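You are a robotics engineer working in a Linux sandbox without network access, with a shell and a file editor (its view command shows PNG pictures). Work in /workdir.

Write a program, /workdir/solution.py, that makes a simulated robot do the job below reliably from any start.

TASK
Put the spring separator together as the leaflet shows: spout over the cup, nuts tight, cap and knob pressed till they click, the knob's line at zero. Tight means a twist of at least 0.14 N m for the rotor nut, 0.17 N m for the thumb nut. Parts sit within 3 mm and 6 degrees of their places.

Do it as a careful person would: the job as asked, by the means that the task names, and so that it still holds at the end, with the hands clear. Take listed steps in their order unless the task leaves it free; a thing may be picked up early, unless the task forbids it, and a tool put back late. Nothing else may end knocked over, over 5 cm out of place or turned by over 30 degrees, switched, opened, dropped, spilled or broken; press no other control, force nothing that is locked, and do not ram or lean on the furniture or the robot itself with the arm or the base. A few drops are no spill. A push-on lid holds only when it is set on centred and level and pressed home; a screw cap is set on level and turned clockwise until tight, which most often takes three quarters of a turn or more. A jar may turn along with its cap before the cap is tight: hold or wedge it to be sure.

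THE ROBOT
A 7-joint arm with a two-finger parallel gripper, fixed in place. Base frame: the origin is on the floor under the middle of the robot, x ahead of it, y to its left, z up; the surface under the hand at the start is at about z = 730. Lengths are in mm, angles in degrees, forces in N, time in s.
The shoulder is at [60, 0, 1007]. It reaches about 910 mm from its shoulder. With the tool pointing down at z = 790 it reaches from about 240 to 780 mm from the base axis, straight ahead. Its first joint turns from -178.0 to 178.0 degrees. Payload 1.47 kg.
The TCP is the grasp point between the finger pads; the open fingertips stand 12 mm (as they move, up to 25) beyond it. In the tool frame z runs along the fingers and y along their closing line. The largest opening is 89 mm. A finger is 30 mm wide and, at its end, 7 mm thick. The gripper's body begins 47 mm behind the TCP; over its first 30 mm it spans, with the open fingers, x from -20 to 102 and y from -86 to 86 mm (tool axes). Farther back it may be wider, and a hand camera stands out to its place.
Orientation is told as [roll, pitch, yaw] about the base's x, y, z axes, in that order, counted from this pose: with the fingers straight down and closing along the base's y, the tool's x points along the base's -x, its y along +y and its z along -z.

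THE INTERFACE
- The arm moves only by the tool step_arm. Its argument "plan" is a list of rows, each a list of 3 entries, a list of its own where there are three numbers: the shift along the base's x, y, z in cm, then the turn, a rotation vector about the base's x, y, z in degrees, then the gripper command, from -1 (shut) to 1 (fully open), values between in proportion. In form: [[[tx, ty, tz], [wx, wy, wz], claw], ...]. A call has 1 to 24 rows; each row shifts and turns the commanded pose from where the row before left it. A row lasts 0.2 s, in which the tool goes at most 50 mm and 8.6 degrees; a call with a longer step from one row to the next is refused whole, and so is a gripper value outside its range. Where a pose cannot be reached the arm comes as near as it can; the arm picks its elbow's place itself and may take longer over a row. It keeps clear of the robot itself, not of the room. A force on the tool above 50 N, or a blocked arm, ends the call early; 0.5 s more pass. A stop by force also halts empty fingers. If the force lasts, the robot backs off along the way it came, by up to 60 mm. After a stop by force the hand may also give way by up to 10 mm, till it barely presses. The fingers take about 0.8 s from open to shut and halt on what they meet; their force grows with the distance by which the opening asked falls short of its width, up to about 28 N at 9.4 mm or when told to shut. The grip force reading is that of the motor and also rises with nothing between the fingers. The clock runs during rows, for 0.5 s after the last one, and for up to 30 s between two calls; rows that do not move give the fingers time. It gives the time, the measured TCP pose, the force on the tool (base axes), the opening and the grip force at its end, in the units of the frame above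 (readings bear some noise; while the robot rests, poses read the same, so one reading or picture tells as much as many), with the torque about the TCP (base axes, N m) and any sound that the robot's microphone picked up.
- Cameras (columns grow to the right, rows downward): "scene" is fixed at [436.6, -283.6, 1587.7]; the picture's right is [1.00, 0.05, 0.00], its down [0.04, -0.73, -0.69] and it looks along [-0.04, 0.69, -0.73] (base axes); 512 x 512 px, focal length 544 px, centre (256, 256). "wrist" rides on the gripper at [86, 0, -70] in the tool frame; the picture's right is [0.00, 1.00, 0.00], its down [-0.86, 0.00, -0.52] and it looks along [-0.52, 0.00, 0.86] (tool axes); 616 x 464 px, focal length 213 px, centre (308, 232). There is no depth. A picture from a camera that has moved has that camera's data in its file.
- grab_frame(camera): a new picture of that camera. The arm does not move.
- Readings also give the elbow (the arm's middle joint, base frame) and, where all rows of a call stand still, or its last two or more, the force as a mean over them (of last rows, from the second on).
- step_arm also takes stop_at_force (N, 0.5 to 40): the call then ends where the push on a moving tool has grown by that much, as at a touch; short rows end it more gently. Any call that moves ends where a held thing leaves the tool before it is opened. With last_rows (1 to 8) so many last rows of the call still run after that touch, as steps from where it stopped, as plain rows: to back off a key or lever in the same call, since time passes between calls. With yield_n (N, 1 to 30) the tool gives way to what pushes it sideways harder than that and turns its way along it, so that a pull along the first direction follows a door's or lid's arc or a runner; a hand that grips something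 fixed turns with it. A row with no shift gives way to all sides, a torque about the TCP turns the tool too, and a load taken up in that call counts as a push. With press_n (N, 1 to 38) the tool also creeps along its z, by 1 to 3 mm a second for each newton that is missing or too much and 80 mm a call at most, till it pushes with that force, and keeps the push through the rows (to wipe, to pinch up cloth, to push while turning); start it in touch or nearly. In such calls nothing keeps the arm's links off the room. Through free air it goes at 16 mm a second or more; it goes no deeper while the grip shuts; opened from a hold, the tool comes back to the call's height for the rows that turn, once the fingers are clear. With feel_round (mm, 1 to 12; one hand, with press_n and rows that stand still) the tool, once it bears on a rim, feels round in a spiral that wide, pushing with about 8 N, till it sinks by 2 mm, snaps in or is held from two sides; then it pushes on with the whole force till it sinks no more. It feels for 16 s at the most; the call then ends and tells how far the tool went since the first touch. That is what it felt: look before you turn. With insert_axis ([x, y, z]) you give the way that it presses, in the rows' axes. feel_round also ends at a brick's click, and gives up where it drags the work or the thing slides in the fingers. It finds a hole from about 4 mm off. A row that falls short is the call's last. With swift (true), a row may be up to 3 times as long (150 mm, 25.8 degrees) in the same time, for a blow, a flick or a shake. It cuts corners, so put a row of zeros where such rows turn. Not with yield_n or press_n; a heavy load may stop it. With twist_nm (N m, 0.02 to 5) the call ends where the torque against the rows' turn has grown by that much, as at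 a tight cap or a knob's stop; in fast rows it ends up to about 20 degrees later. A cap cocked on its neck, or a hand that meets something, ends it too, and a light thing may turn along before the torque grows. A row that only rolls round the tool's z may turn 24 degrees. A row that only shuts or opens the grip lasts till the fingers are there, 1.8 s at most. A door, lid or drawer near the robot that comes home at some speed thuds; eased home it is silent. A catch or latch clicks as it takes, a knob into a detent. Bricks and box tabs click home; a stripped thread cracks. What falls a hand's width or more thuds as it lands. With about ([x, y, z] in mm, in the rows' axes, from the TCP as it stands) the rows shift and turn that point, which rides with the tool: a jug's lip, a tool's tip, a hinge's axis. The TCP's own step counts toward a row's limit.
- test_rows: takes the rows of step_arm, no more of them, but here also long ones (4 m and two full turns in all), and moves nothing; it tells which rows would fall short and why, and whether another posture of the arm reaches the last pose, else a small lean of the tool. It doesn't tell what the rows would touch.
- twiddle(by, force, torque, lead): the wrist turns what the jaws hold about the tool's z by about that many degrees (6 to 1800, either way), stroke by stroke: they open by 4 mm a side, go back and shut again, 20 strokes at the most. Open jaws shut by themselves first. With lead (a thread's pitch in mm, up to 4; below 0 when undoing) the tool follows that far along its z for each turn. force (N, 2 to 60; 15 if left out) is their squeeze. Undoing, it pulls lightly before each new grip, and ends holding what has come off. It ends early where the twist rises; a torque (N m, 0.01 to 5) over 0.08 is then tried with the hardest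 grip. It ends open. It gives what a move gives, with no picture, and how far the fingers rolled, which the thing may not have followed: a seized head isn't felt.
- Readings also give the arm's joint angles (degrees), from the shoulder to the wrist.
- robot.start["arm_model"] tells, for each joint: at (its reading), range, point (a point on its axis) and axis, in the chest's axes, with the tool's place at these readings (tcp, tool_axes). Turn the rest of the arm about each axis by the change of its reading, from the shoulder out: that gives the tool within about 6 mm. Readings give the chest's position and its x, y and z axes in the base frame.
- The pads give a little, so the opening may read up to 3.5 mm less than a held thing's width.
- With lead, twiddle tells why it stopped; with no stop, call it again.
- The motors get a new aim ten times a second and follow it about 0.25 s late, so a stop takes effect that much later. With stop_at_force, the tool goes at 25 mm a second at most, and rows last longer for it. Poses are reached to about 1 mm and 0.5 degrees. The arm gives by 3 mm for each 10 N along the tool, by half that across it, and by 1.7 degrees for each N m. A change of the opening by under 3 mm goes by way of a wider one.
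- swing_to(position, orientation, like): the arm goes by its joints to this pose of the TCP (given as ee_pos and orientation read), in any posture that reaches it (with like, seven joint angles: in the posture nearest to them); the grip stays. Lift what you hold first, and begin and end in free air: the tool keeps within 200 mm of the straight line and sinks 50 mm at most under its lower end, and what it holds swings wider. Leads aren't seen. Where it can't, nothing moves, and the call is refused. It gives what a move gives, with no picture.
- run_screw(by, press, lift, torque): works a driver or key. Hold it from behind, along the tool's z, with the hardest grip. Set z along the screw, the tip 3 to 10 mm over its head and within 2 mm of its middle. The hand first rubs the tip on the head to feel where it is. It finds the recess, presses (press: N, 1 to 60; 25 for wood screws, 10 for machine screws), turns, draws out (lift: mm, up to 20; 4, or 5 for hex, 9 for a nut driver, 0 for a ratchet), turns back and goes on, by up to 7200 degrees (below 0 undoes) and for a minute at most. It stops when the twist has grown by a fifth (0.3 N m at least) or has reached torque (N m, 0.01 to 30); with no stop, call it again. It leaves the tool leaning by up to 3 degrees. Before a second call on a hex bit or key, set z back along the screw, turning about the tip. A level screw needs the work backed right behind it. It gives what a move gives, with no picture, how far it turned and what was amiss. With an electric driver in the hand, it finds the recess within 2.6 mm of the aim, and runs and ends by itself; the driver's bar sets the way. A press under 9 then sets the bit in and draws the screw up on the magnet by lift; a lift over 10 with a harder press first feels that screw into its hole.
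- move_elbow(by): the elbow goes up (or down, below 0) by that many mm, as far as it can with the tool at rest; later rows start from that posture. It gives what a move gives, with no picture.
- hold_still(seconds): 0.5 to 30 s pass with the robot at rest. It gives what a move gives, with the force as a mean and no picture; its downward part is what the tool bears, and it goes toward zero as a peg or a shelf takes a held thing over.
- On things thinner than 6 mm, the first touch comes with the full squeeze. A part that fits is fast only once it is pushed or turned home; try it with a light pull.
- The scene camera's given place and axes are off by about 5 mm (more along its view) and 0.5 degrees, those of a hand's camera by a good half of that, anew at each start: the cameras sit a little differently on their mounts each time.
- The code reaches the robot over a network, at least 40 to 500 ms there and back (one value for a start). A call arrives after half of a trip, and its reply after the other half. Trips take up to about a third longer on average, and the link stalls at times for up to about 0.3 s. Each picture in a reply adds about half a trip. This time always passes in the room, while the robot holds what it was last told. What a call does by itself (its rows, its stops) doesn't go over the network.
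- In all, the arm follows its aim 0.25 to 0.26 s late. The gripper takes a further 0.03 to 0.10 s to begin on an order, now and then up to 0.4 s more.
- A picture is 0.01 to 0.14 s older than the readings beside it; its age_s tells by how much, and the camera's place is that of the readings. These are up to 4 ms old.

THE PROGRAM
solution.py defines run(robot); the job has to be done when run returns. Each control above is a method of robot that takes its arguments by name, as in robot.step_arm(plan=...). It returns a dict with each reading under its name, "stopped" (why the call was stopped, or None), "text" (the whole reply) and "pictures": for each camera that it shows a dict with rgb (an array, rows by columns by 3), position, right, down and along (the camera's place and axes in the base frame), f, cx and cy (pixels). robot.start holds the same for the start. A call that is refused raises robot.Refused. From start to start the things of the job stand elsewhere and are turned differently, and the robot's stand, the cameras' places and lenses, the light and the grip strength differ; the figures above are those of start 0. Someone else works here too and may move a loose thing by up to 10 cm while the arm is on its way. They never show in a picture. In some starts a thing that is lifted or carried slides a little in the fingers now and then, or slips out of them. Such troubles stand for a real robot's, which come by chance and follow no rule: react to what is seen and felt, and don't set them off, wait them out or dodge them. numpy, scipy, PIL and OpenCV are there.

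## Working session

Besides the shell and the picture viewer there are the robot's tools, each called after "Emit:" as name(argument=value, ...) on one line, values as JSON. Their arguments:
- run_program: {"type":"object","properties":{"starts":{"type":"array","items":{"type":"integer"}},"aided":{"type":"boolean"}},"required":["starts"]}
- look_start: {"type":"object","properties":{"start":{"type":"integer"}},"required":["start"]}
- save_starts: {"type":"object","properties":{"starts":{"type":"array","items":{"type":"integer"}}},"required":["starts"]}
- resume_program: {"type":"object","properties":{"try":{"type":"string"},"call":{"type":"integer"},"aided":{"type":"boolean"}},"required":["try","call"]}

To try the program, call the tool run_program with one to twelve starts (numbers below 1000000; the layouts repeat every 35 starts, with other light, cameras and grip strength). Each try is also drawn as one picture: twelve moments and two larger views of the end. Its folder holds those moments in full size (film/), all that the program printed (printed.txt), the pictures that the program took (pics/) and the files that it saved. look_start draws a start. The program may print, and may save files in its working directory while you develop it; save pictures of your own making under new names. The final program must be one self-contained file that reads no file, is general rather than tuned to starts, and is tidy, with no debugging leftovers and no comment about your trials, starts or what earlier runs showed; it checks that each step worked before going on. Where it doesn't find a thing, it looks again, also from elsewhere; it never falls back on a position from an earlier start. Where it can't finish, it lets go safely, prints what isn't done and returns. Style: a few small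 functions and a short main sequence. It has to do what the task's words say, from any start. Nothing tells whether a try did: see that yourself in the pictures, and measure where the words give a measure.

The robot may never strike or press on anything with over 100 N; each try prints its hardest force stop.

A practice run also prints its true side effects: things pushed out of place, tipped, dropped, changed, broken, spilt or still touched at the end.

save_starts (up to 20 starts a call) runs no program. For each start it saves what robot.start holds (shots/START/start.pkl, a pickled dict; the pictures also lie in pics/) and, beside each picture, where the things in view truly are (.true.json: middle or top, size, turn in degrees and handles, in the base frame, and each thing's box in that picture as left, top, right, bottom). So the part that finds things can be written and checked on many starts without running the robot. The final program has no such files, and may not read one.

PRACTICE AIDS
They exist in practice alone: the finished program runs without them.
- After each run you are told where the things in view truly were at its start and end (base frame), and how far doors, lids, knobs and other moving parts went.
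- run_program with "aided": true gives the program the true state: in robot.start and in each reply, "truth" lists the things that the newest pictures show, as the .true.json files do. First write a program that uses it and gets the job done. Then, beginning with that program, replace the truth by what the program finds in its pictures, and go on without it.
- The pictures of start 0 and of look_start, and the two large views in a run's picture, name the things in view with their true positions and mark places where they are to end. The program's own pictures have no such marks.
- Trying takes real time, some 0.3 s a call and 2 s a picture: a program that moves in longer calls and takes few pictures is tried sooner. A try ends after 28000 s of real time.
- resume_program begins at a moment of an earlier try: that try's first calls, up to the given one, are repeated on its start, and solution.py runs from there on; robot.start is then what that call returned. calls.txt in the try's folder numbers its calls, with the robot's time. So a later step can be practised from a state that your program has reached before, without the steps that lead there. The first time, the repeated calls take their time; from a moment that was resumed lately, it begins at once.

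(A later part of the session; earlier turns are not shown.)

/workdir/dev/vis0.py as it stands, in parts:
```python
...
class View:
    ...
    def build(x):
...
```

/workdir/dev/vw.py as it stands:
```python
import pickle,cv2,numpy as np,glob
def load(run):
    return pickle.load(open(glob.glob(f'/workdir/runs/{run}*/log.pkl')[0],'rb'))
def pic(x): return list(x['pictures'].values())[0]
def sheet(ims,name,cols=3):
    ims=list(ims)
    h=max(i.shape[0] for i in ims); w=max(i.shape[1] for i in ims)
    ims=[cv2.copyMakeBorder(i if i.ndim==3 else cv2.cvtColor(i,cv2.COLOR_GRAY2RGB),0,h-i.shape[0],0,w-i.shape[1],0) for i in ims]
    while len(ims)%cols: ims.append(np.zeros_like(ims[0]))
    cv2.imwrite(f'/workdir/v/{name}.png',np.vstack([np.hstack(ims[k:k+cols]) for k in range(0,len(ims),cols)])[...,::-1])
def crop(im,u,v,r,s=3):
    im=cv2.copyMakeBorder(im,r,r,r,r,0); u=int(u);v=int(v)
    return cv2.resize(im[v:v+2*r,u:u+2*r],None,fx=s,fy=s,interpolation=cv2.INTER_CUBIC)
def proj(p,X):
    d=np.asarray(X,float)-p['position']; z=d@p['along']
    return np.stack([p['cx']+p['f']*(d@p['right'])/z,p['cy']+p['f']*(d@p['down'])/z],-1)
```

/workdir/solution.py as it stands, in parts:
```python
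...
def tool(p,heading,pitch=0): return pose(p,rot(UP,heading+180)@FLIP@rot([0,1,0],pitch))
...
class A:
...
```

View /workdir/v/a.png

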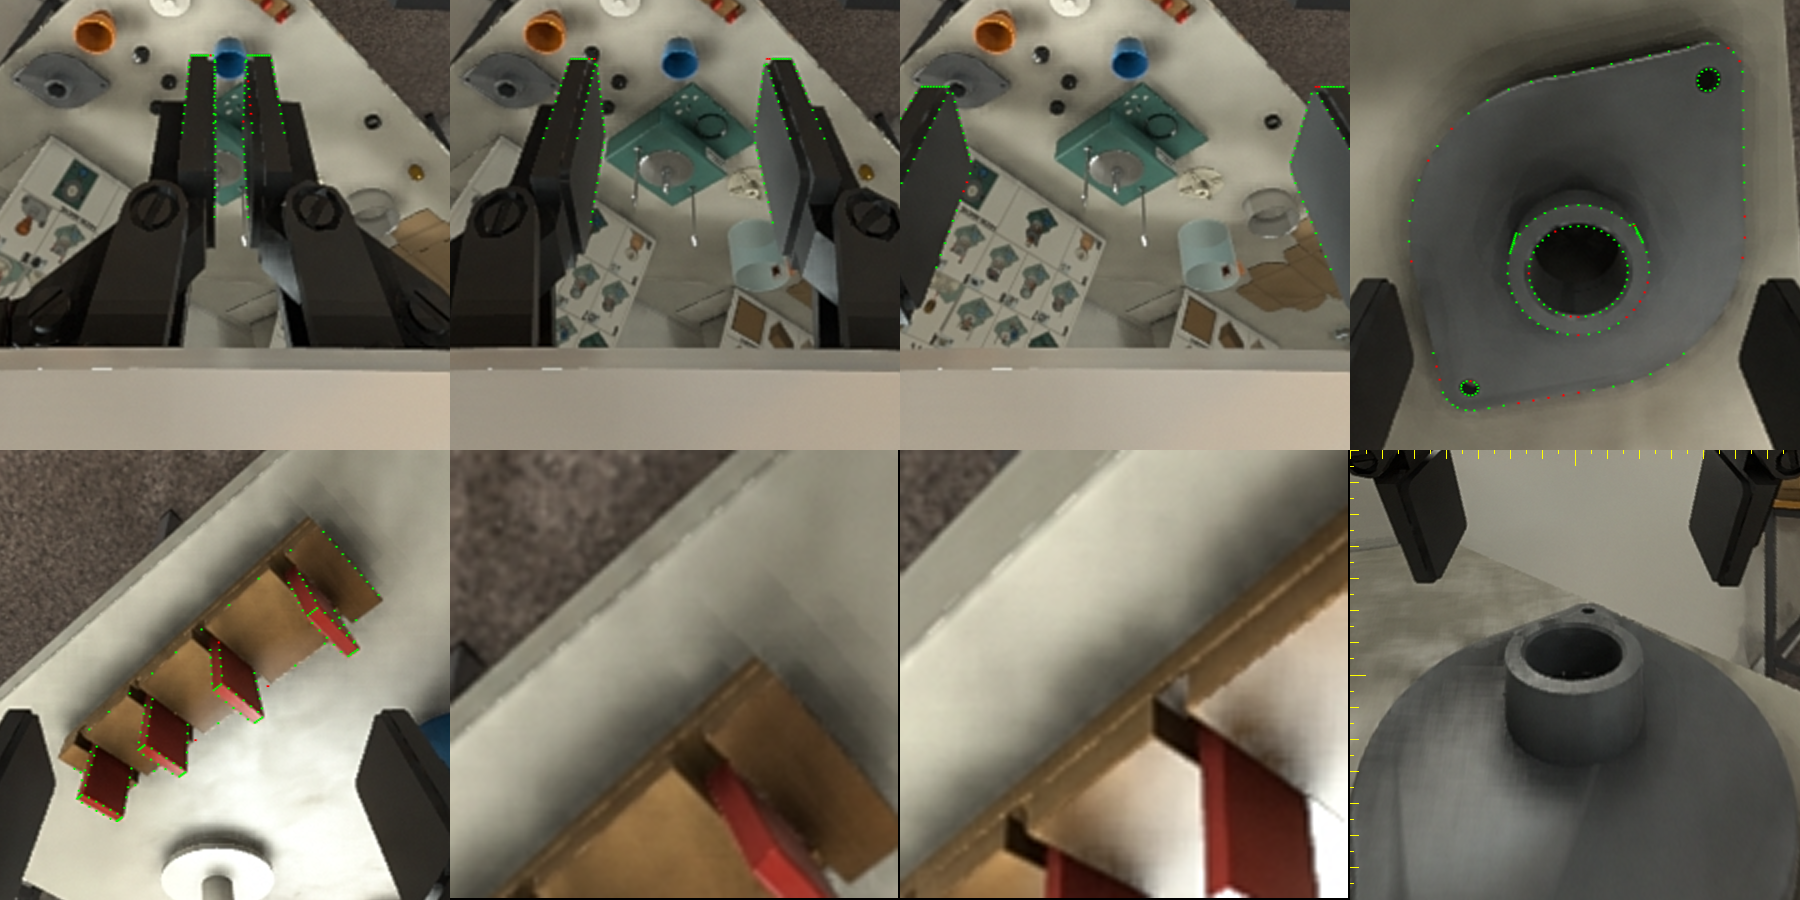

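```bash
cd /workdir
mkdir -p src; cat > src/a_geometry.py <<'E'
"""Puts the spring separator together in the order of its leaflet.

Every thing is known as a small solid model whose edges are fitted to the hand camera's pictures.
Lengths are in mm and angles in degrees. Poses are 4 x 4 matrices in the robot's base frame.
"""
from dataclasses import dataclass, field

import cv2
import numpy as np
from numpy.linalg import inv, norm
from scipy.spatial.transform import Rotation


class Trouble(Exception):
    """A step did not work out."""


# ---------------------------------------------------------------- poses

X, Y, UP = np.eye(3)
TOOL_DOWN = np.diag([-1.0, 1.0, -1.0])


def turn(axis, angle):
    return Rotation.from_rotvec(np.asarray(axis, float) * angle, degrees=True).as_matrix()


def pose(place=(0, 0, 0), axes=np.eye(3)):
    T = np.eye(4)
    T[:3, :3], T[:3, 3] = axes, place
    return T


def upright(x, y, z, yaw=0.0):
    return pose((x, y, z), turn(UP, yaw))


def nudge(six):
    return pose(six[:3], turn(six[3:6], 1))


def raised(T, dz):
    return pose(UP * dz) @ T


def tool_pose(place, heading, pitch=0.0):
    """Fingers down, the camera's side toward heading; pitch swings the fingers that way too."""
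    return pose(place, turn(UP, heading + 180) @ TOOL_DOWN @ turn(Y, pitch))


def carry_points(T, points):
    return np.asarray(points, float) @ T[:3, :3].T + T[:3, 3]


def unit(angle):
    a = np.radians(angle)
    return np.stack([np.cos(a), np.sin(a), 0 * a], -1)


def wrap(angle, period=360):
    return (angle + period / 2) % period - period / 2


def yaw_of(T):
    return np.degrees(np.arctan2(T[1, 0], T[0, 0]))


def tilt_of(T):
    return np.degrees(np.arccos(min(1.0, abs(T[2, 2]))))


def apart(A, B):
    return norm(A[:2, 3] - B[:2, 3])


def rotation_between(A, B):
    return Rotation.from_matrix(B[:3, :3] @ A[:3, :3].T).as_rotvec(degrees=True)


# ---------------------------------------------------------------- solids
# A solid tells which points are inside it, and lists its edges as rows of point and tangent.

def line(a, b):
    a, b = np.array(a, float), np.array(b, float)
    count = int(2 + 1.1 * norm(b - a) ** 0.62)
    along = (np.arange(count) + 0.8) / (count + 0.6)
    return np.c_[a + along[:, None] * (b - a), np.tile((b - a) / norm(b - a), (count, 1))]


def arc(centre, radius, start=0.0, span=360.0):
    count = max(2, int((14 + 1.6 * radius) * span / 360))
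    out = unit(start + span * (np.arange(count) + 0.5) / count)
    return np.c_[centre + radius * out, np.cross(UP, out)]


class Round:
    """An upright tube or cone; rims names the circles that show (b: bottom, t: top)."""

    def __init__(self, z, radius, bore=0.0, at=(0, 0), rims="bt"):
        self.z, self.at, self.rims = z, np.array([*at, 0.0]), rims
        self.radius, self.bore = np.resize(radius, 2), np.resize(bore, 2)

    def inside(self, P):
        r, z = np.hypot(P[..., 0] - self.at[0], P[..., 1] - self.at[1]), P[..., 2]
        return ((z > self.z[0]) & (z < self.z[1]) & (r < np.interp(z, self.z, self.radius) - 0.15)
                & (r >= np.interp(z, self.z, self.bore) * 1.005))

    def edges(self, eye):
        found = [arc(self.at + UP * self.z[k], r) for k in (0, 1) if "bt"[k] in self.rims
                 for r in (self.radius[k], self.bore[k]) if r]
        e, height = eye - self.at, self.z[1] - self.z[0]
        graze = (self.radius[0] + np.diff(self.radius)[0] * (e[2] - self.z[0]) / height) / (norm(e[:2]) + 1e-6)
        if abs(graze) < 1 and height > 4.5:
            for side in (-1, 1):
                out = unit(np.degrees(np.arctan2(e[1], e[0]) + side * np.arccos(graze)))
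                found.append(line(*(self.at + out * r + UP * z for r, z in zip(self.radius, self.z))))
        return found


class Block:
    """A box; rims names the edges that show (b: bottom, t: top, v: upright)."""

    def __init__(self, x, y, z, axes=np.eye(3), rims="btv", solid=True):
        self.low, self.high = np.array([x, y, z], float).T
        self.axes, self.solid = axes, solid
        corners = [(x[0], y[0]), (x[1], y[0]), (x[1], y[1]), (x[0], y[1])]
        self.lines = [line(axes @ a, axes @ b) for p, q in zip(corners, corners[1:] + corners[:1])
                      for kind, a, b in (("b", (*p, z[0]), (*q, z[0])), ("t", (*p, z[1]), (*q, z[1])),
                                         ("v", (*p, z[0]), (*p, z[1]))) if kind in rims]

    def inside(self, P):
        Q = P @ self.axes
        return ((Q > self.low + 0.1) & (Q < self.high - 0.1)).all(-1) & self.solid

    def edges(self, eye):
        return self.lines


class Lozenge:
    """A plate stretched over a big circle and two small ones at either side of it."""

    def __init__(self, z, radius, ear, span):
        self.z, self.radius, self.tip = z, radius, span + ear
        angle = np.degrees(np.arccos((radius - ear) / span))
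        self.normal, top = unit(angle), UP * z[1]
        self.lines = []
        for half in (0, 180):
            ear_at = top + span * unit(half)
            self.lines += [arc(top, radius, half + angle, 180 - 2 * angle), arc(ear_at, ear, half - angle, 2 * angle)]
            self.lines += [line(top + radius * n, ear_at + ear * n) for n in unit(half + np.array([-angle, angle]))]

    def inside(self, P):
        Q = abs(P)
        return ((P[..., 2] > self.z[0]) & (P[..., 2] < self.z[1]) & (Q @ self.normal < self.radius - 0.3)
                & (Q[..., 0] < self.tip - 1) & (Q[..., 1] < self.radius - 1))

    def edges(self, eye):
        return self.lines


def edges_of(shape, eye):
    return np.vstack([edge for solid in shape for edge in solid.edges(eye)])


def hidden_by(shape, points, eye, steps=np.geomspace(0.6, 190, 48)):
    length = norm(eye - points, axis=1)[:, None]
    rays = points[:, None] + ((eye - points) / length)[:, None] * np.minimum(steps, length)[..., None]
    return np.any([solid.inside(rays).any(1) for solid in shape], 0)


E
cat > src/b_kit.py <<'E'
# ---------------------------------------------------------------- the kit
# The base's frame lies on the table under the spindle: x along the tie rods, -y toward the cup.

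TABLE_Z = 730.0
RODS = (-68.0, 68.0)
BASE = [Block((-87, 87), (-65.3, 65), (0, 48.2), rims="tv"), Block((-87, 87), (-137.1, -60), (0, 14.5), rims="t"),
        Round((48, 51.9), 47.25, rims="t"), *(Round((54, 155), 2.85, at=(x, 0), rims="") for x in RODS),
        Round((52, 61.5), 7.6, rims=""), Block((-5, 5), (-5, 5), (62, 86), rims="v"), Round((86, 99), 2.9, rims="")]

SHAPES = {
    "spacer": [Round((0, 10), 13.6, 8.3)],
    "knob": [Round((0, 15.8), 12.1)],
    "cup": [Round((0, 40), (23, 27.3), (0, 24.8))],
    "rotor": [Round((0, 4.5), 44.05, rims="t"), Round((4.5, 26), 12.5, rims="t"),
              Block((-4.9, 4.9), (-4.9, 4.9), (25, 26), rims="t", solid=False),
              *(Block((18.3, 42.6), (-5, 5), (4.5, 13.6), turn(UP, a), "t") for a in (0, 90, 180, 270)),
              *(Block((21.3, 39.6), (-2.1, 2.1), (5, 13.6), turn(UP, a), "t", False) for a in (0, 90, 180, 270))],
    "rotor nut": [Round((5.2, 22), 11.9), Round((21, 22), 3.4, rims="t"), Round((0, 5.2), 7.5, rims="")],
    "paddle": [Block((-8.6, 8.6), (-1.95, 1.95), (0, 27.8))],
    "liner": [Round((0, 40), 50.25, 48.1)],
    "drum": [Round((0, 88), 54.8, 51.6), Block((-14.5, 14.5), (-78, -46), (59, 81), turn(X, 20))],
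    "lid": [Lozenge((6, 10.5), 56.7, 10.5, 68), Round((10.5, 29), 21.1, 14.75, rims="t"),
            *(Round((10, 10.9), 3.2, at=(x, 0), rims="t") for x in RODS)],
    "thumb nut": [Round((5.6, 16), 12.3), Round((15, 16), 3, rims="t"), Round((0, 5.6), 8, rims="")],
    "hopper": [Round((38.5, 52), 28, 25.1, rims="t"), Round((18, 38.5), (17, 28), rims=""),
               Round((13.8, 16.8), 19.2), Round((0, 13.8), 13.7, rims="")],
    "cap": [Round((6, 8.95), 28.6, rims="t"), Round((8.95, 24), 7.5, rims="t")],
    "rest": [Block((-15.6, 15.6), (-61.8, 61.8), (0, 11.6), rims="t")],
    "base": BASE,
}


E
cat > src/c_vision.py <<'E'
# ---------------------------------------------------------------- seeing

CAMERA_IN_TOOL = pose((86.37, 0, -69.93), np.array([[0, 1, 0], [-0.85584, 0, -0.51724], [-0.51724, 0, 0.85584]]).T)
ON_TABLE = (6, 6, 0, 0, 0, 8)


class View:
    """A picture with its camera's pose; mount corrects the pose that is given with it."""

    def __init__(self, picture, mount=np.eye(4), gap=None):
        axes = Rotation.from_matrix(np.c_[picture["right"], picture["down"], picture["along"]]).as_matrix()
        self.given = pose(picture["position"], axes)
        self.camera, self.tool = self.given @ mount, self.given @ inv(CAMERA_IN_TOOL)
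        self.focal, self.centre = picture["f"], np.array([picture["cx"], picture["cy"]]) - 0.5
        self.image = picture["rgb"].astype(np.float32)
        self.free = np.zeros(self.image.shape[:2], np.uint8)
        self.free[3:-3, 3:-3] = 1
        if gap is not None:
            self.blank_hand(gap / 2, mount)

    def blank_hand(self, half, mount):
        tip = fingertip(2 * half)
        self.free[388:] = 0
        for side in (-1, 1):
            for x, y, z in ((15.7, (half - 0.7, half + 8.5), (tip - 38, tip)), (17, (half, half + 17), (-30, tip - 19)),
                            (15, (half + 8, half + 36), (-50, tip - 36))):
                corners = [(a, side * b, c) for a in (-x, x) for b in y for c in z]
                outline = self.pixels(corners, CAMERA_IN_TOOL @ mount)
                cv2.fillConvexPoly(self.free, cv2.convexHull(outline.round().astype(np.int32)), 0)

    def pixels(self, points, camera=None):
        Q = carry_points(inv(self.camera if camera is None else camera), points)
        return self.centre + self.focal * Q[..., :2] / np.maximum(Q[..., 2:], 1)

    def sees(self, uv):
        return self.sample(uv, self.free, cv2.INTER_NEAREST) > 0

    def sample(self, uv, image=None, how=cv2.INTER_CUBIC):
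        image = self.image if image is None else image
        grid = uv.astype(np.float32).reshape(-1, uv.shape[-2], 2)
        values = cv2.remap(image, grid, None, how, borderMode=cv2.BORDER_REPLICATE)
        return values.reshape(uv.shape[:-1] + image.shape[2:])

    def steps_across(self, uv, normals, width):
        """Along each normal: where the colour changes fastest, and how strongly (0 to 1)."""
        offsets = np.arange(-width - 1, width + 1.01, 0.5)
        tangents = normals[:, ::-1] * [1, -1]
        profile = sum(self.sample((uv + k * tangents)[:, None] + offsets[:, None] * normals[:, None])
                      for k in (-1, 0, 1)) / 3
        slope = norm(profile[:, 2:] - profile[:, :-2], axis=2) / (profile[:, 1:-1].mean(2) + 40)
        a, b, c = slope[:, :-2], slope[:, 1:-1], slope[:, 2:]
        peak = (b > a) & (b >= c)
        places = offsets[2:-2] + peak * 0.25 * (a - c) / np.minimum(a - 2 * b + c, -1e-9)
        return places, peak * b ** 2 / (b ** 2 + 0.01) * (0.5 + 0.5 * b / (b + 0.3))


def visible_edges(shape, T, view, camera, screens=()):
    """The model's edge points that this view shows, with their normals in the picture."""
    eye = (inv(T) @ camera)[:3, 3]
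    edges = edges_of(shape, eye)
    edges = edges[view.sees(view.pixels(carry_points(T, edges[:, :3]), camera))]
    for other, U in [(shape, T), *screens]:
        edges = edges[~hidden_by(other, carry_points(inv(U) @ T, edges[:, :3]), (inv(U) @ camera)[:3, 3])]
    uv, ahead = (view.pixels(carry_points(T, edges[:, :3] + k * edges[:, 3:]), camera) for k in (0, 0.1))
    return edges[:, :3], (ahead - uv)[:, ::-1] * [1, -1] / (norm(ahead - uv, axis=1)[:, None] + 1e-9)


@dataclass
class Fit:
    pose: np.ndarray
    score: float
    points: int
    mount: np.ndarray


def fit(shape, start, views, spread=ON_TABLE, blurs=(3, 1.5, 0.7), screens=(), frame=None, mount_spread=(0,) * 6):
    """Moves a model from start till its edges lie on the pictures' edges.

    spread is how far it may be off along and about the axes of frame (its own, if none is given),
    mount_spread the same for the camera on its mount; blurs are the match widths in pixels.
    """
    frame = start if frame is None else frame
    spread = np.r_[spread, mount_spread].astype(float)
    free, state = np.flatnonzero(spread), np.zeros(12)

    def poses(s):
        return frame @ nudge(s[:6]) @ inv(frame) @ start, nudge(s[6:])

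    def project(s):
        T, mount = poses(s)
        return [view.pixels(carry_points(T, P), view.camera @ mount) for view, P, _ in seen]

    for blur in blurs:
        T, mount = poses(state)
        seen = [(view, *visible_edges(shape, T, view, view.camera @ mount, screens)) for view in views]
        seen = [entry for entry in seen if len(entry[1])]
        if not seen:
            return Fit(T, 0.0, 0, mount)
        uv, normals = project(state), np.vstack([entry[2] for entry in seen])
        places, strength = map(np.vstack, zip(*(view.steps_across(at, n, np.ceil(2 + 2 * blur))
                                                for (view, _, n), at in zip(seen, uv))))
        slopes = np.stack([((np.vstack(project(state + 0.02 * e)) - np.vstack(uv)) * normals).sum(1) / 0.02
                           for e in np.eye(12)[free]], 1)
        step = np.zeros(len(free))
        for _ in range(12):
            match = strength * np.exp(-0.5 * ((places - (slopes @ step)[:, None]) / blur) ** 2)
            total = match.sum(1)
            weight, target = total / (total + 0.25) / blur ** 2, (match * places).sum(1) / (total + 1e-9)
            step = np.linalg.solve(slopes.T @ (slopes * weight[:, None]) + np.diag(spread[free] ** -2),
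                                   slopes.T @ (weight * target) - state[free] / spread[free] ** 2)
        state[free] += step
    T, mount = poses(state)
    return Fit(T, match.max(1).mean(), len(match), mount)


def guess_base(view):
    """The base's rough pose from its green top faces, or None."""
    red, green, blue = cv2.GaussianBlur(view.image, (0, 0), 0.8).transpose(2, 0, 1) + 4
    teal = ((green > 1.3 * red) & (green > 0.97 * blue) & (blue > 1.1 * red)).astype(np.uint8) & view.free
    teal = cv2.morphologyEx(teal, cv2.MORPH_OPEN, np.ones((2, 2)))
    count, _, stats, centres = cv2.connectedComponentsWithStats(cv2.dilate(teal, np.ones((5, 5))))
    if count < 2:
        return None
    ray = view.camera[:3, :3] @ np.r_[(centres[1 + stats[1:, 4].argmax()] - view.centre) / view.focal, 1]
    middle = view.camera[:3, 3] + ray * (TABLE_Z + 30 - view.camera[2, 3]) / ray[2]
    x, y = np.mgrid[-80:81:10, -130:61:10].reshape(2, -1)
    faces = np.c_[x, y, np.where(y > -65, 48, 14)]
    plain = (np.hypot(x, y) > 52) & (np.hypot(x, y + 104) > 34)
    beside = np.vstack(Block((-96, 96), (-146, 74), (0, 20), rims="t").lines)[:, :3]
    other = np.vstack([faces[np.hypot(x, y) < 42], beside])
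    shifts = np.mgrid[-48:49:4, -48:49:4, 0:1].reshape(3, -1).T
    best = (0.0, None)
    for yaw in range(0, 360, 4):
        T = upright(*(middle + 36 * unit(yaw + 90))[:2], TABLE_Z, yaw)
        on, off = (view.sample(view.pixels(shifts[:, None] + carry_points(T, P)), teal, cv2.INTER_NEAREST).mean(1)
                   for P in (faces[plain], other))
        k = (on - off).argmax()
        best = max(best, (on[k] - off[k], pose(shifts[k]) @ T), key=lambda entry: entry[0])
    return best[1] if best[0] > 0.4 else None


def fingertip(gap):
    """How far the fingertips stand beyond the TCP at this opening."""
    return np.interp(gap, (0, 20, 36, 53, 71, 89), (24.5, 24.7, 24, 22, 18.2, 12))


E
cd dev; cat > lib.py <<'E'
import glob,pickle,json,sys
exec(''.join(open(f).read() for f in sorted(glob.glob('/workdir/src/*.py'))))
from vw import sheet,crop,load,pic
def truth(i):
    t={}
    for c in ['scene','wrist']:
        for x in json.load(open(f'/workdir/shots/{i%35}/pics/000_{c}.true.json'))['things']: t[(x['name'],tuple(x['centre']))]=x
    return list(t.values())
def overlay(view,items,s=1,screens=()):
    im=cv2.resize(view.image.astype(np.uint8),None,fx=s,fy=s,interpolation=cv2.INTER_CUBIC)
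    for sh,T in items:
        P,n=visible_edges(sh,T,view,view.camera,screens)
        for p in view.pixels(carry_points(T,P)): cv2.circle(im,tuple(((p+.5)*s*16-8).astype(int)),int(8*max(1,s*.5)),(0,255,0),-1,cv2.LINE_AA,4)
    return im
E
cat > t1.py <<'E'
from lib import *
import time
D={};out=[];B={}
for i in range(35):
    s=pickle.load(open(f'../shots/{i}/start.pkl','rb')); v=View(s['pictures']['scene']); t=time.time()
    T=guess_base(v)
    if T is None: print(i,None); continue
    f=fit(BASE,T,[v],blurs=(4,2,1)); B[i]=f.pose
    print(i,f.pose[:2,3].round(),round(yaw_of(f.pose)),'d',round(np.hypot(f.pose[0,3]-60,f.pose[1,3])),'rel',round(yaw_of(f.pose)+90-np.degrees(np.arctan2(f.pose[1,3],f.pose[0,3]-60))),'%.2f'%f.score,round(apart(T,f.pose)),round(wrap(yaw_of(T)-yaw_of(f.pose))),end=' | ' if i%2 else '\n')
    for x in truth(i): D.setdefault(x['name'],[]).append(carry_points(inv(f.pose),x['centre']))
print(time.time()-t)
pickle.dump(B,open('bases.pkl','wb'))
im=np.full((800,1200,3),255,np.uint8)
cv2.rectangle(im,(600-87,350-65),(600+87,350+137),(0,128,100),2)
for k,(n,v) in enumerate(D.items()):
    v=np.array(v); print(n,v.min(0)[:2].round(),v.max(0)[:2].round())
l=load('006')
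for i in (9,12,14,19):
    v=View(pic(l[i]),nudge([-2.76,1.24,1.8,-.07,-.53,.05]),l[i]['state']['finger_gap']); out.append((np.clip(v.image*1.5,0,255)*np.where(v.free[...,None],1,[1,.5,.5])+np.where(v.free[...,None],0,[0,0,90])).astype(np.uint8)[200:])
sheet(out,'a',2)
E
time python3 t1.py
```

```text
0 [392. 513.] -44 d 611 rel -12 0.63 5 0
1 [443. 496.] -46 d 627 rel -8 0.55 7 2 | 2 [471. 605.] -44 d 731 rel -10 0.60 9 0
3 [498. 347.] -45 d 558 rel 7 0.58 10 1 | 4 [370. 553.] -44 d 634 rel -15 0.56 6 0
5 None
6 [453. 492.] -46 d 630 rel -7 0.69 5 -2
7 [409. 515.] -45 d 622 rel -11 0.64 9 -3 | 8 [355. 568.] -44 d 640 rel -17 0.61 12 0
9 [340. 601.] -46 d 663 rel -21 0.67 18 -2 | 10 [533. 524.] -45 d 706 rel -3 0.67 15 1
11 [543. 533.] -45 d 719 rel -2 0.69 7 1 | 12 [704. 198.] -90 d 674 rel -17 0.70 10 2
13 [344. 605.] -45 d 668 rel -20 0.55 7 1 | 14 [343. 530.] -45 d 601 rel -17 0.63 3 1
15 [433. 485.] -45 d 611 rel -7 0.65 7 1 | 16 [603. 174.] -90 d 570 rel -17 0.56 4 2
17 [437. 500.] -44 d 627 rel -7 0.64 9 0 | 18 None
19 [508. 355.] -44 d 572 rel 7 0.65 9 0 | 20 [325. 529.] -45 d 592 rel -18 0.57 8 -3
21 None
22 [325. 596.] -44 d 652 rel -20 0.61 10 0
23 [469. 515.] -45 d 658 rel -6 0.62 4 1 | 24 [366. 488.] -45 d 575 rel -13 0.71 7 1
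25 [531. 520.] -45 d 701 rel -2 0.66 17 1 | 26 [443. 520.] -40 d 645 rel -4 0.31 7 4
27 [331. 592.] -45 d 651 rel -20 0.65 7 1 | 28 [326. 535.] -45 d 598 rel -19 0.66 7 1
29 [362. 555.] -44 d 631 rel -16 0.62 9 0 | 30 [547. 530.] -44 d 720 rel -2 0.58 13 -4
31 [399. 589.] -45 d 680 rel -15 0.64 7 1 | 32 [380. 573.] -44 d 657 rel -15 0.62 8 0
33 [547. 520.] -45 d 713 rel -2 0.71 2 1 | 34 [474. 528.] -45 d 671 rel -7 0.56 5 1
1.163477897644043
spacer ring [-243. -287.] [  35. -101.]
rotor [-352. -241.] [30. 63.]
rotor paddle [  32. -268.] [ 327. -197.]
liner ring [-398. -212.] [-188.    8.]
catch cup [  11. -242.] [184. -98.]
separator drum [-351.  -23.] [-165.  110.]
drum lid [191.  43.] [297. 167.]
hopper [  57. -268.] [341. 141.]
rotor nut [-334. -270.] [ -53. -131.]
thumb nut [  22. -186.] [250.  61.]
hopper cap [ 142. -222.] [316. -90.]
speed knob [ 212. -269.] [347. -16.]
real	0m41.978s
user	0m31.771s
sys	0m12.423s
```

View /workdir/v/a.png

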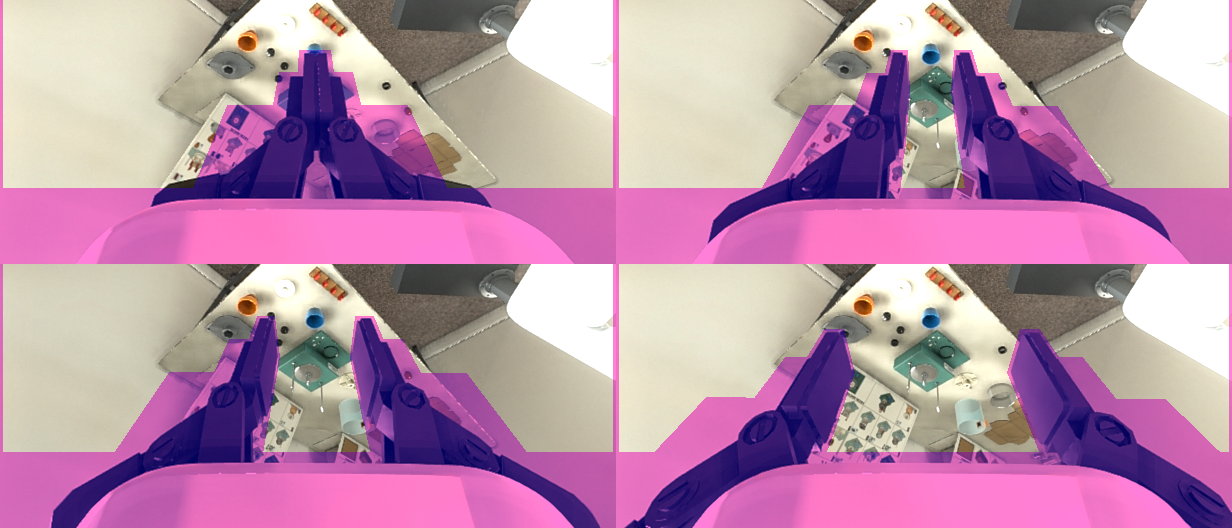

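```bash
cd /workdir
python3 - <<'E'
import re
p='src/c_vision.py'; s=open(p).read()
a=s.index('def guess_base'); b=s.index('def fingertip')
s=s[:a]+'''def guess_base(view):
    """The base's rough pose from its green top faces, or None."""
    logs = np.log(cv2.GaussianBlur(view.image, (0, 0), 0.8) + 8)
    red, green, blue = (logs - np.median(logs[view.free > 0], axis=0)).transpose(2, 0, 1)
    teal = ((green - red > 0.13) & (blue - green < 0.75 * (green - red)) & (blue > red)).astype(np.uint8) & view.free
    count, _, stats, centres = cv2.connectedComponentsWithStats(cv2.dilate(teal, np.ones((3, 3))))
    x, y = np.mgrid[-80:81:16, -130:61:14].reshape(2, -1)
    faces = np.c_[x, y, np.where(y > -65, 48, 14)]
    green_at = faces[(np.hypot(x, y) > 52) & (np.hypot(x, y + 104) > 34)]
    outside = np.vstack(Block((-96, 96), (-146, 74), (0, 20), rims="t").lines)[:, :3]
    other_at = np.vstack([faces[np.hypot(x, y) < 42], outside])
    shifts = np.mgrid[-60:61:5, -60:61:5, 0:1].reshape(3, -1).T
    best = (0.45, None)
    for blob in 1 + np.argsort(-stats[1:, cv2.CC_STAT_AREA])[:2]:
        middle = view.on_level(centres[blob], TABLE_Z + 30)
        for yaw in range(0, 360, 5):
            T = upright(*(middle + 36 * unit(yaw + 90))[:2], TABLE_Z, yaw)
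            on, off = (view.sample(view.pixels(shifts[:, None] + carry_points(T, P)), teal, cv2.INTER_NEAREST).mean(1)
                       for P in (green_at, other_at))
            k = (on - off).argmax()
            best = max(best, (on[k] - off[k], pose(shifts[k]) @ T), key=lambda entry: entry[0])
    return best[1]


'''+s[b:]
s=s.replace('''    def sees(self, uv):''','''    def on_level(self, uv, z):
        ray = self.camera[:3, :3] @ np.r_[(uv - self.centre) / self.focal, 1]
        return self.camera[:3, 3] + ray * (z - self.camera[2, 3]) / ray[2]

    def sees(self, uv):''')
s=s.replace('(15, (half + 8, half + 36), (-50, tip - 36))','(15, (half + 8, half + 30), (-50, tip - 42))')
open(p,'w').write(s)
E
cat > src/e_arm.py <<'E'
# ---------------------------------------------------------------- the arm

FULL_GAP = 89.2
MAX_TWIST = 150


class Arm:
    def __init__(self, robot):
        self.robot, self.claw, self.mount = robot, 1.0, np.eye(4)
        self.take(robot.start)
        model = robot.start["arm_model"]
        joints = np.array(model["point"])
        self.shoulder = np.array(robot.start["chest position"]) + joints[1]
        self.span = norm(joints[3] - joints[1]) + norm(joints[5] - joints[3])
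        hand, along = np.array(model["tcp"]) - joints[5], np.array(model["axis"][6])
        self.hand_length, self.wrist_offset = abs(hand @ along), norm(np.cross(hand, along))

    def take(self, reading):
        self.reading, self.gap = reading, reading["finger_gap"]
        axes = Rotation.from_euler("xyz", reading["orientation"], degrees=True).as_matrix()
        self.tool = pose(reading["ee_pos"], axes @ TOOL_DOWN)
        return reading

    def look(self):
        view = View(self.robot.grab_frame(camera="wrist")["pictures"]["wrist"], self.mount, self.gap)
        self.tool = view.tool
        return view

    def bearing(self, place):
        return np.degrees(np.arctan2(*(place - self.shoulder)[1::-1]))

    def twist(self, T):
        return wrap(yaw_of(T) - self.bearing(T[:3, 3]))

    def slack(self, T):
        """How much farther the arm could stretch at this pose."""
        flange = T[:3, 3] - self.hand_length * T[:3, 2] - self.shoulder
        return self.span - np.hypot(flange @ T[:3, 2], norm(np.cross(flange, T[:3, 2])) - self.wrist_offset)

    def reaches(self, T, margin=8):
        return margin < self.slack(T) < 440 and abs(self.twist(T)) < MAX_TWIST

    def drawn_in(self, T):
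        while self.slack(T) < 6:
            T = pose(-3 * unit(self.bearing(T[:3, 3]))) @ T
        return T

    def pointing_at(self, point, distance, twist=0, lean=0):
        """A pose from which the tool points at a spot, leaning outward as far as the reach needs."""
        bearing = self.bearing(point)
        for lean in range(lean, 61, 4):
            axes = turn(unit(bearing - 90), lean) @ tool_pose(point, bearing + twist)[:3, :3]
            T = pose(point - distance * axes[:, 2], axes)
            if self.slack(T) > 15:
                break
        return self.drawn_in(T)

    def arc(self, A, B):
        """Poses from A to B that swing round the shoulder and never wind the wrist past its stop."""
        def polar(T):
            yaw = yaw_of(T)
            lean = Rotation.from_matrix(turn(UP, -yaw - 180) @ T[:3, :3] @ TOOL_DOWN).as_rotvec(degrees=True)
            return np.r_[self.bearing(T[:3, 3]), norm((T[:3, 3] - self.shoulder)[:2]), T[2, 3], self.twist(T), lean]

        a, b = polar(A), polar(B)
        path = []
        for bearing, radius, z, twist, *lean in np.linspace(a, b, 13):
            place = np.r_[(self.shoulder + radius * unit(bearing))[:2], z]
            path.append(self.drawn_in(pose(place, turn(UP, bearing + twist + 180) @ turn(lean, 1) @ TOOL_DOWN)))
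        return path

    def step(self, rows, **options):
        """Runs rows of (shift in mm, rotation vector), in as many calls as it takes."""
        plan = [[[float(v) / 10 for v in shift], [float(v) for v in spin], self.claw] for shift, spin in rows]
        for first in range(0, len(plan), 24):
            if self.take(self.robot.step_arm(plan=plan[first:first + 24], **options))["stopped"]:
                break
        return self.reading

    def follow(self, path, speed=150, settle=2, **options):
        """Goes through the poses at up to speed (mm/s), easing in and out of each leg."""
        rows, last = [], self.tool
        for T in path:
            shift, spin = T[:3, 3] - last[:3, 3], rotation_between(last, T)
            count = max(1, int(np.ceil(max(norm(shift) / (0.2 * speed), norm(spin) / 8.3))))
            rows += [(shift / count, spin / count)] * count
            last = T
        return self.step(rows + [(np.zeros(3), np.zeros(3))] * settle, **options)

    def open_to(self, gap, rows=3):
        self.claw = float(np.clip(2 * gap / FULL_GAP - 1, -1, 1))
        return self.step([(np.zeros(3), np.zeros(3))] * rows)

    def unwind(self):
        """Brings the elbow back over the shoulder, if it has wandered to the side."""
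        if abs(self.reading["joint angles"][2]) > 40:
            like = [self.bearing(self.tool[:3, 3]), 25, 0, 95, 0, 60, -self.twist(self.tool)]
            self.take(self.robot.swing_to(position=self.reading["ee_pos"], orientation=self.reading["orientation"],
                                          like=[float(angle) for angle in like]))


E
cat > dev/rec.py <<'E'


# ---- development recorder
import pickle as _pickle, time as _time, traceback as _tb, builtins as _bi
_LOG = []
_OUT = open('dbg.txt', 'w')
def dbg(*a):
    _OUT.write(' '.join(str(np.round(x, 2).tolist()) if isinstance(x, (np.ndarray, float)) else str(x) for x in a) + '\n'); _OUT.flush()
class Rec:
    def __init__(s, robot):
        s.robot, s.start, s.Refused, s.n, s.pics = robot, robot.start, robot.Refused, 0, 0
        s.truth = robot.start.get('truth')
    def __getattr__(s, name):
        def call(**kw):
            r = getattr(s.robot, name)(**kw); s.n += 1
            e = {k: v for k, v in r.items() if k != 'pictures'}
            e.update(call=name, n=s.n, args=kw)
            if r.get('pictures'):
                s.pics += 1; p = list(r['pictures'].values())[0]
                e['pic'] = {**p, 'rgb': cv2.imencode('.png', p['rgb'], [cv2.IMWRITE_PNG_COMPRESSION, 1])[1]}
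                s.truth = r.get('truth')
                dbg(f'   #{s.n} picture')
            elif name != 'test_rows':
                known = ('time_s','ee_pos','orientation','contact_force','mean force','wrist_torque','finger_gap','grasp_force','joint angles','elbow','joints allow','chest')
                extra = ' | '.join(l for l in r['text'].split('\n') if not l.startswith(known))
                o = {k: (v if not isinstance(v, float) else round(v, 2)) for k, v in kw.items() if k not in ('plan', 'position', 'orientation', 'like')}
                dbg(f"   #{s.n} {name if name != 'step_arm' else len(kw['plan'])} {o or ''} t{r['time_s']} p{r['ee_pos']} F{r.get('mean force', r['contact_force'])} M{r['wrist_torque']} g{r['finger_gap']}/{r['grasp_force']} j3={r['joint angles'][2]:.0f} {extra}")
            _LOG.append(e)
            return r
        return call
def recorded(main):
    def run(robot):
        t = _time.time()
        try:
            main(Rec(robot))
        except Exception:
            print(_tb.format_exc()[-1500:])
        _pickle.dump(_LOG, open('rec.pkl', 'wb'))
        dbg('real', _time.time() - t, 'cpu', _time.process_time())
    return run
E
cat > dev/build.sh <<'E'
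#!/bin/bash
cd /workdir
if [ -z "$1" ]; then cat src/*.py > solution.py; else cat src/*.py dev/rec.py dev/$1.py > solution.py; fi
python3 -c "import ast;ast.parse(open('/workdir/solution.py').read())"; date
E
chmod +x dev/build.sh
cat > dev/e4.py <<'E'
def main(robot):
    arm=Arm(robot)
    T=guess_base(View(robot.start['pictures']['scene']))
    def go(G):
        z=max(arm.tool[2,3],G[2,3],925)
        arm.follow(arm.arc(raised(arm.tool,z-arm.tool[2,3]),raised(G,z-G[2,3]))+[G],speed=220); return arm.look()
    v=go(arm.pointing_at(T[:3,3]+UP*30,230,lean=16))
    T2=guess_base(v); dbg('guess',T[:2,3],yaw_of(T),None if T2 is None else (T2[:2,3],yaw_of(T2)))
    f=fit(BASE,T if T2 is None else T2,[v],blurs=(6,3,1.5,.7)); dbg(f.score); T=f.pose
    V=[v]
    for tw in (135,45,-45,-135):
        V.append(go(arm.pointing_at(carry_points(T,(0,-30,40)),165,tw)))
    for x,y in ((0,-220),(-280,-200),(-280,20),(260,40),(260,-190)):
        V.append(go(arm.pointing_at(carry_points(T,(x,y,0)),215,lean=16)))
    for n in (5,10):
        f=fit(BASE,T,V[:n],spread=(8,8,2,0,0,3),mount_spread=(2.5,2.5,2.5,.4,.4,.4),blurs=(5,3,1.5,.7,.7))
        dbg('calib',f.pose[:3,3],yaw_of(f.pose),f.score,f.mount[:3,3],rotation_between(np.eye(4),f.mount),'d',norm((f.pose[:3,3]-arm.shoulder)[:2]))
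    _pickle.dump((f.pose,f.mount),open('calib.pkl','wb'))
run=recorded(main)
E
dev/build.sh e4; cd dev; sed -i 's/^print(time.time()-t)/print(time.time()-t); sys.exit()/' t1.py; python3 t1.py | tr '|' '\n' | awk '{ if ($0 ~ /None/ || $(NF-2)<0.5) print}'
```

```text
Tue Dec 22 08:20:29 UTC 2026awk: cmd. line:1: (FILENAME=- FNR=36) fatal: attempt to access field -1
```

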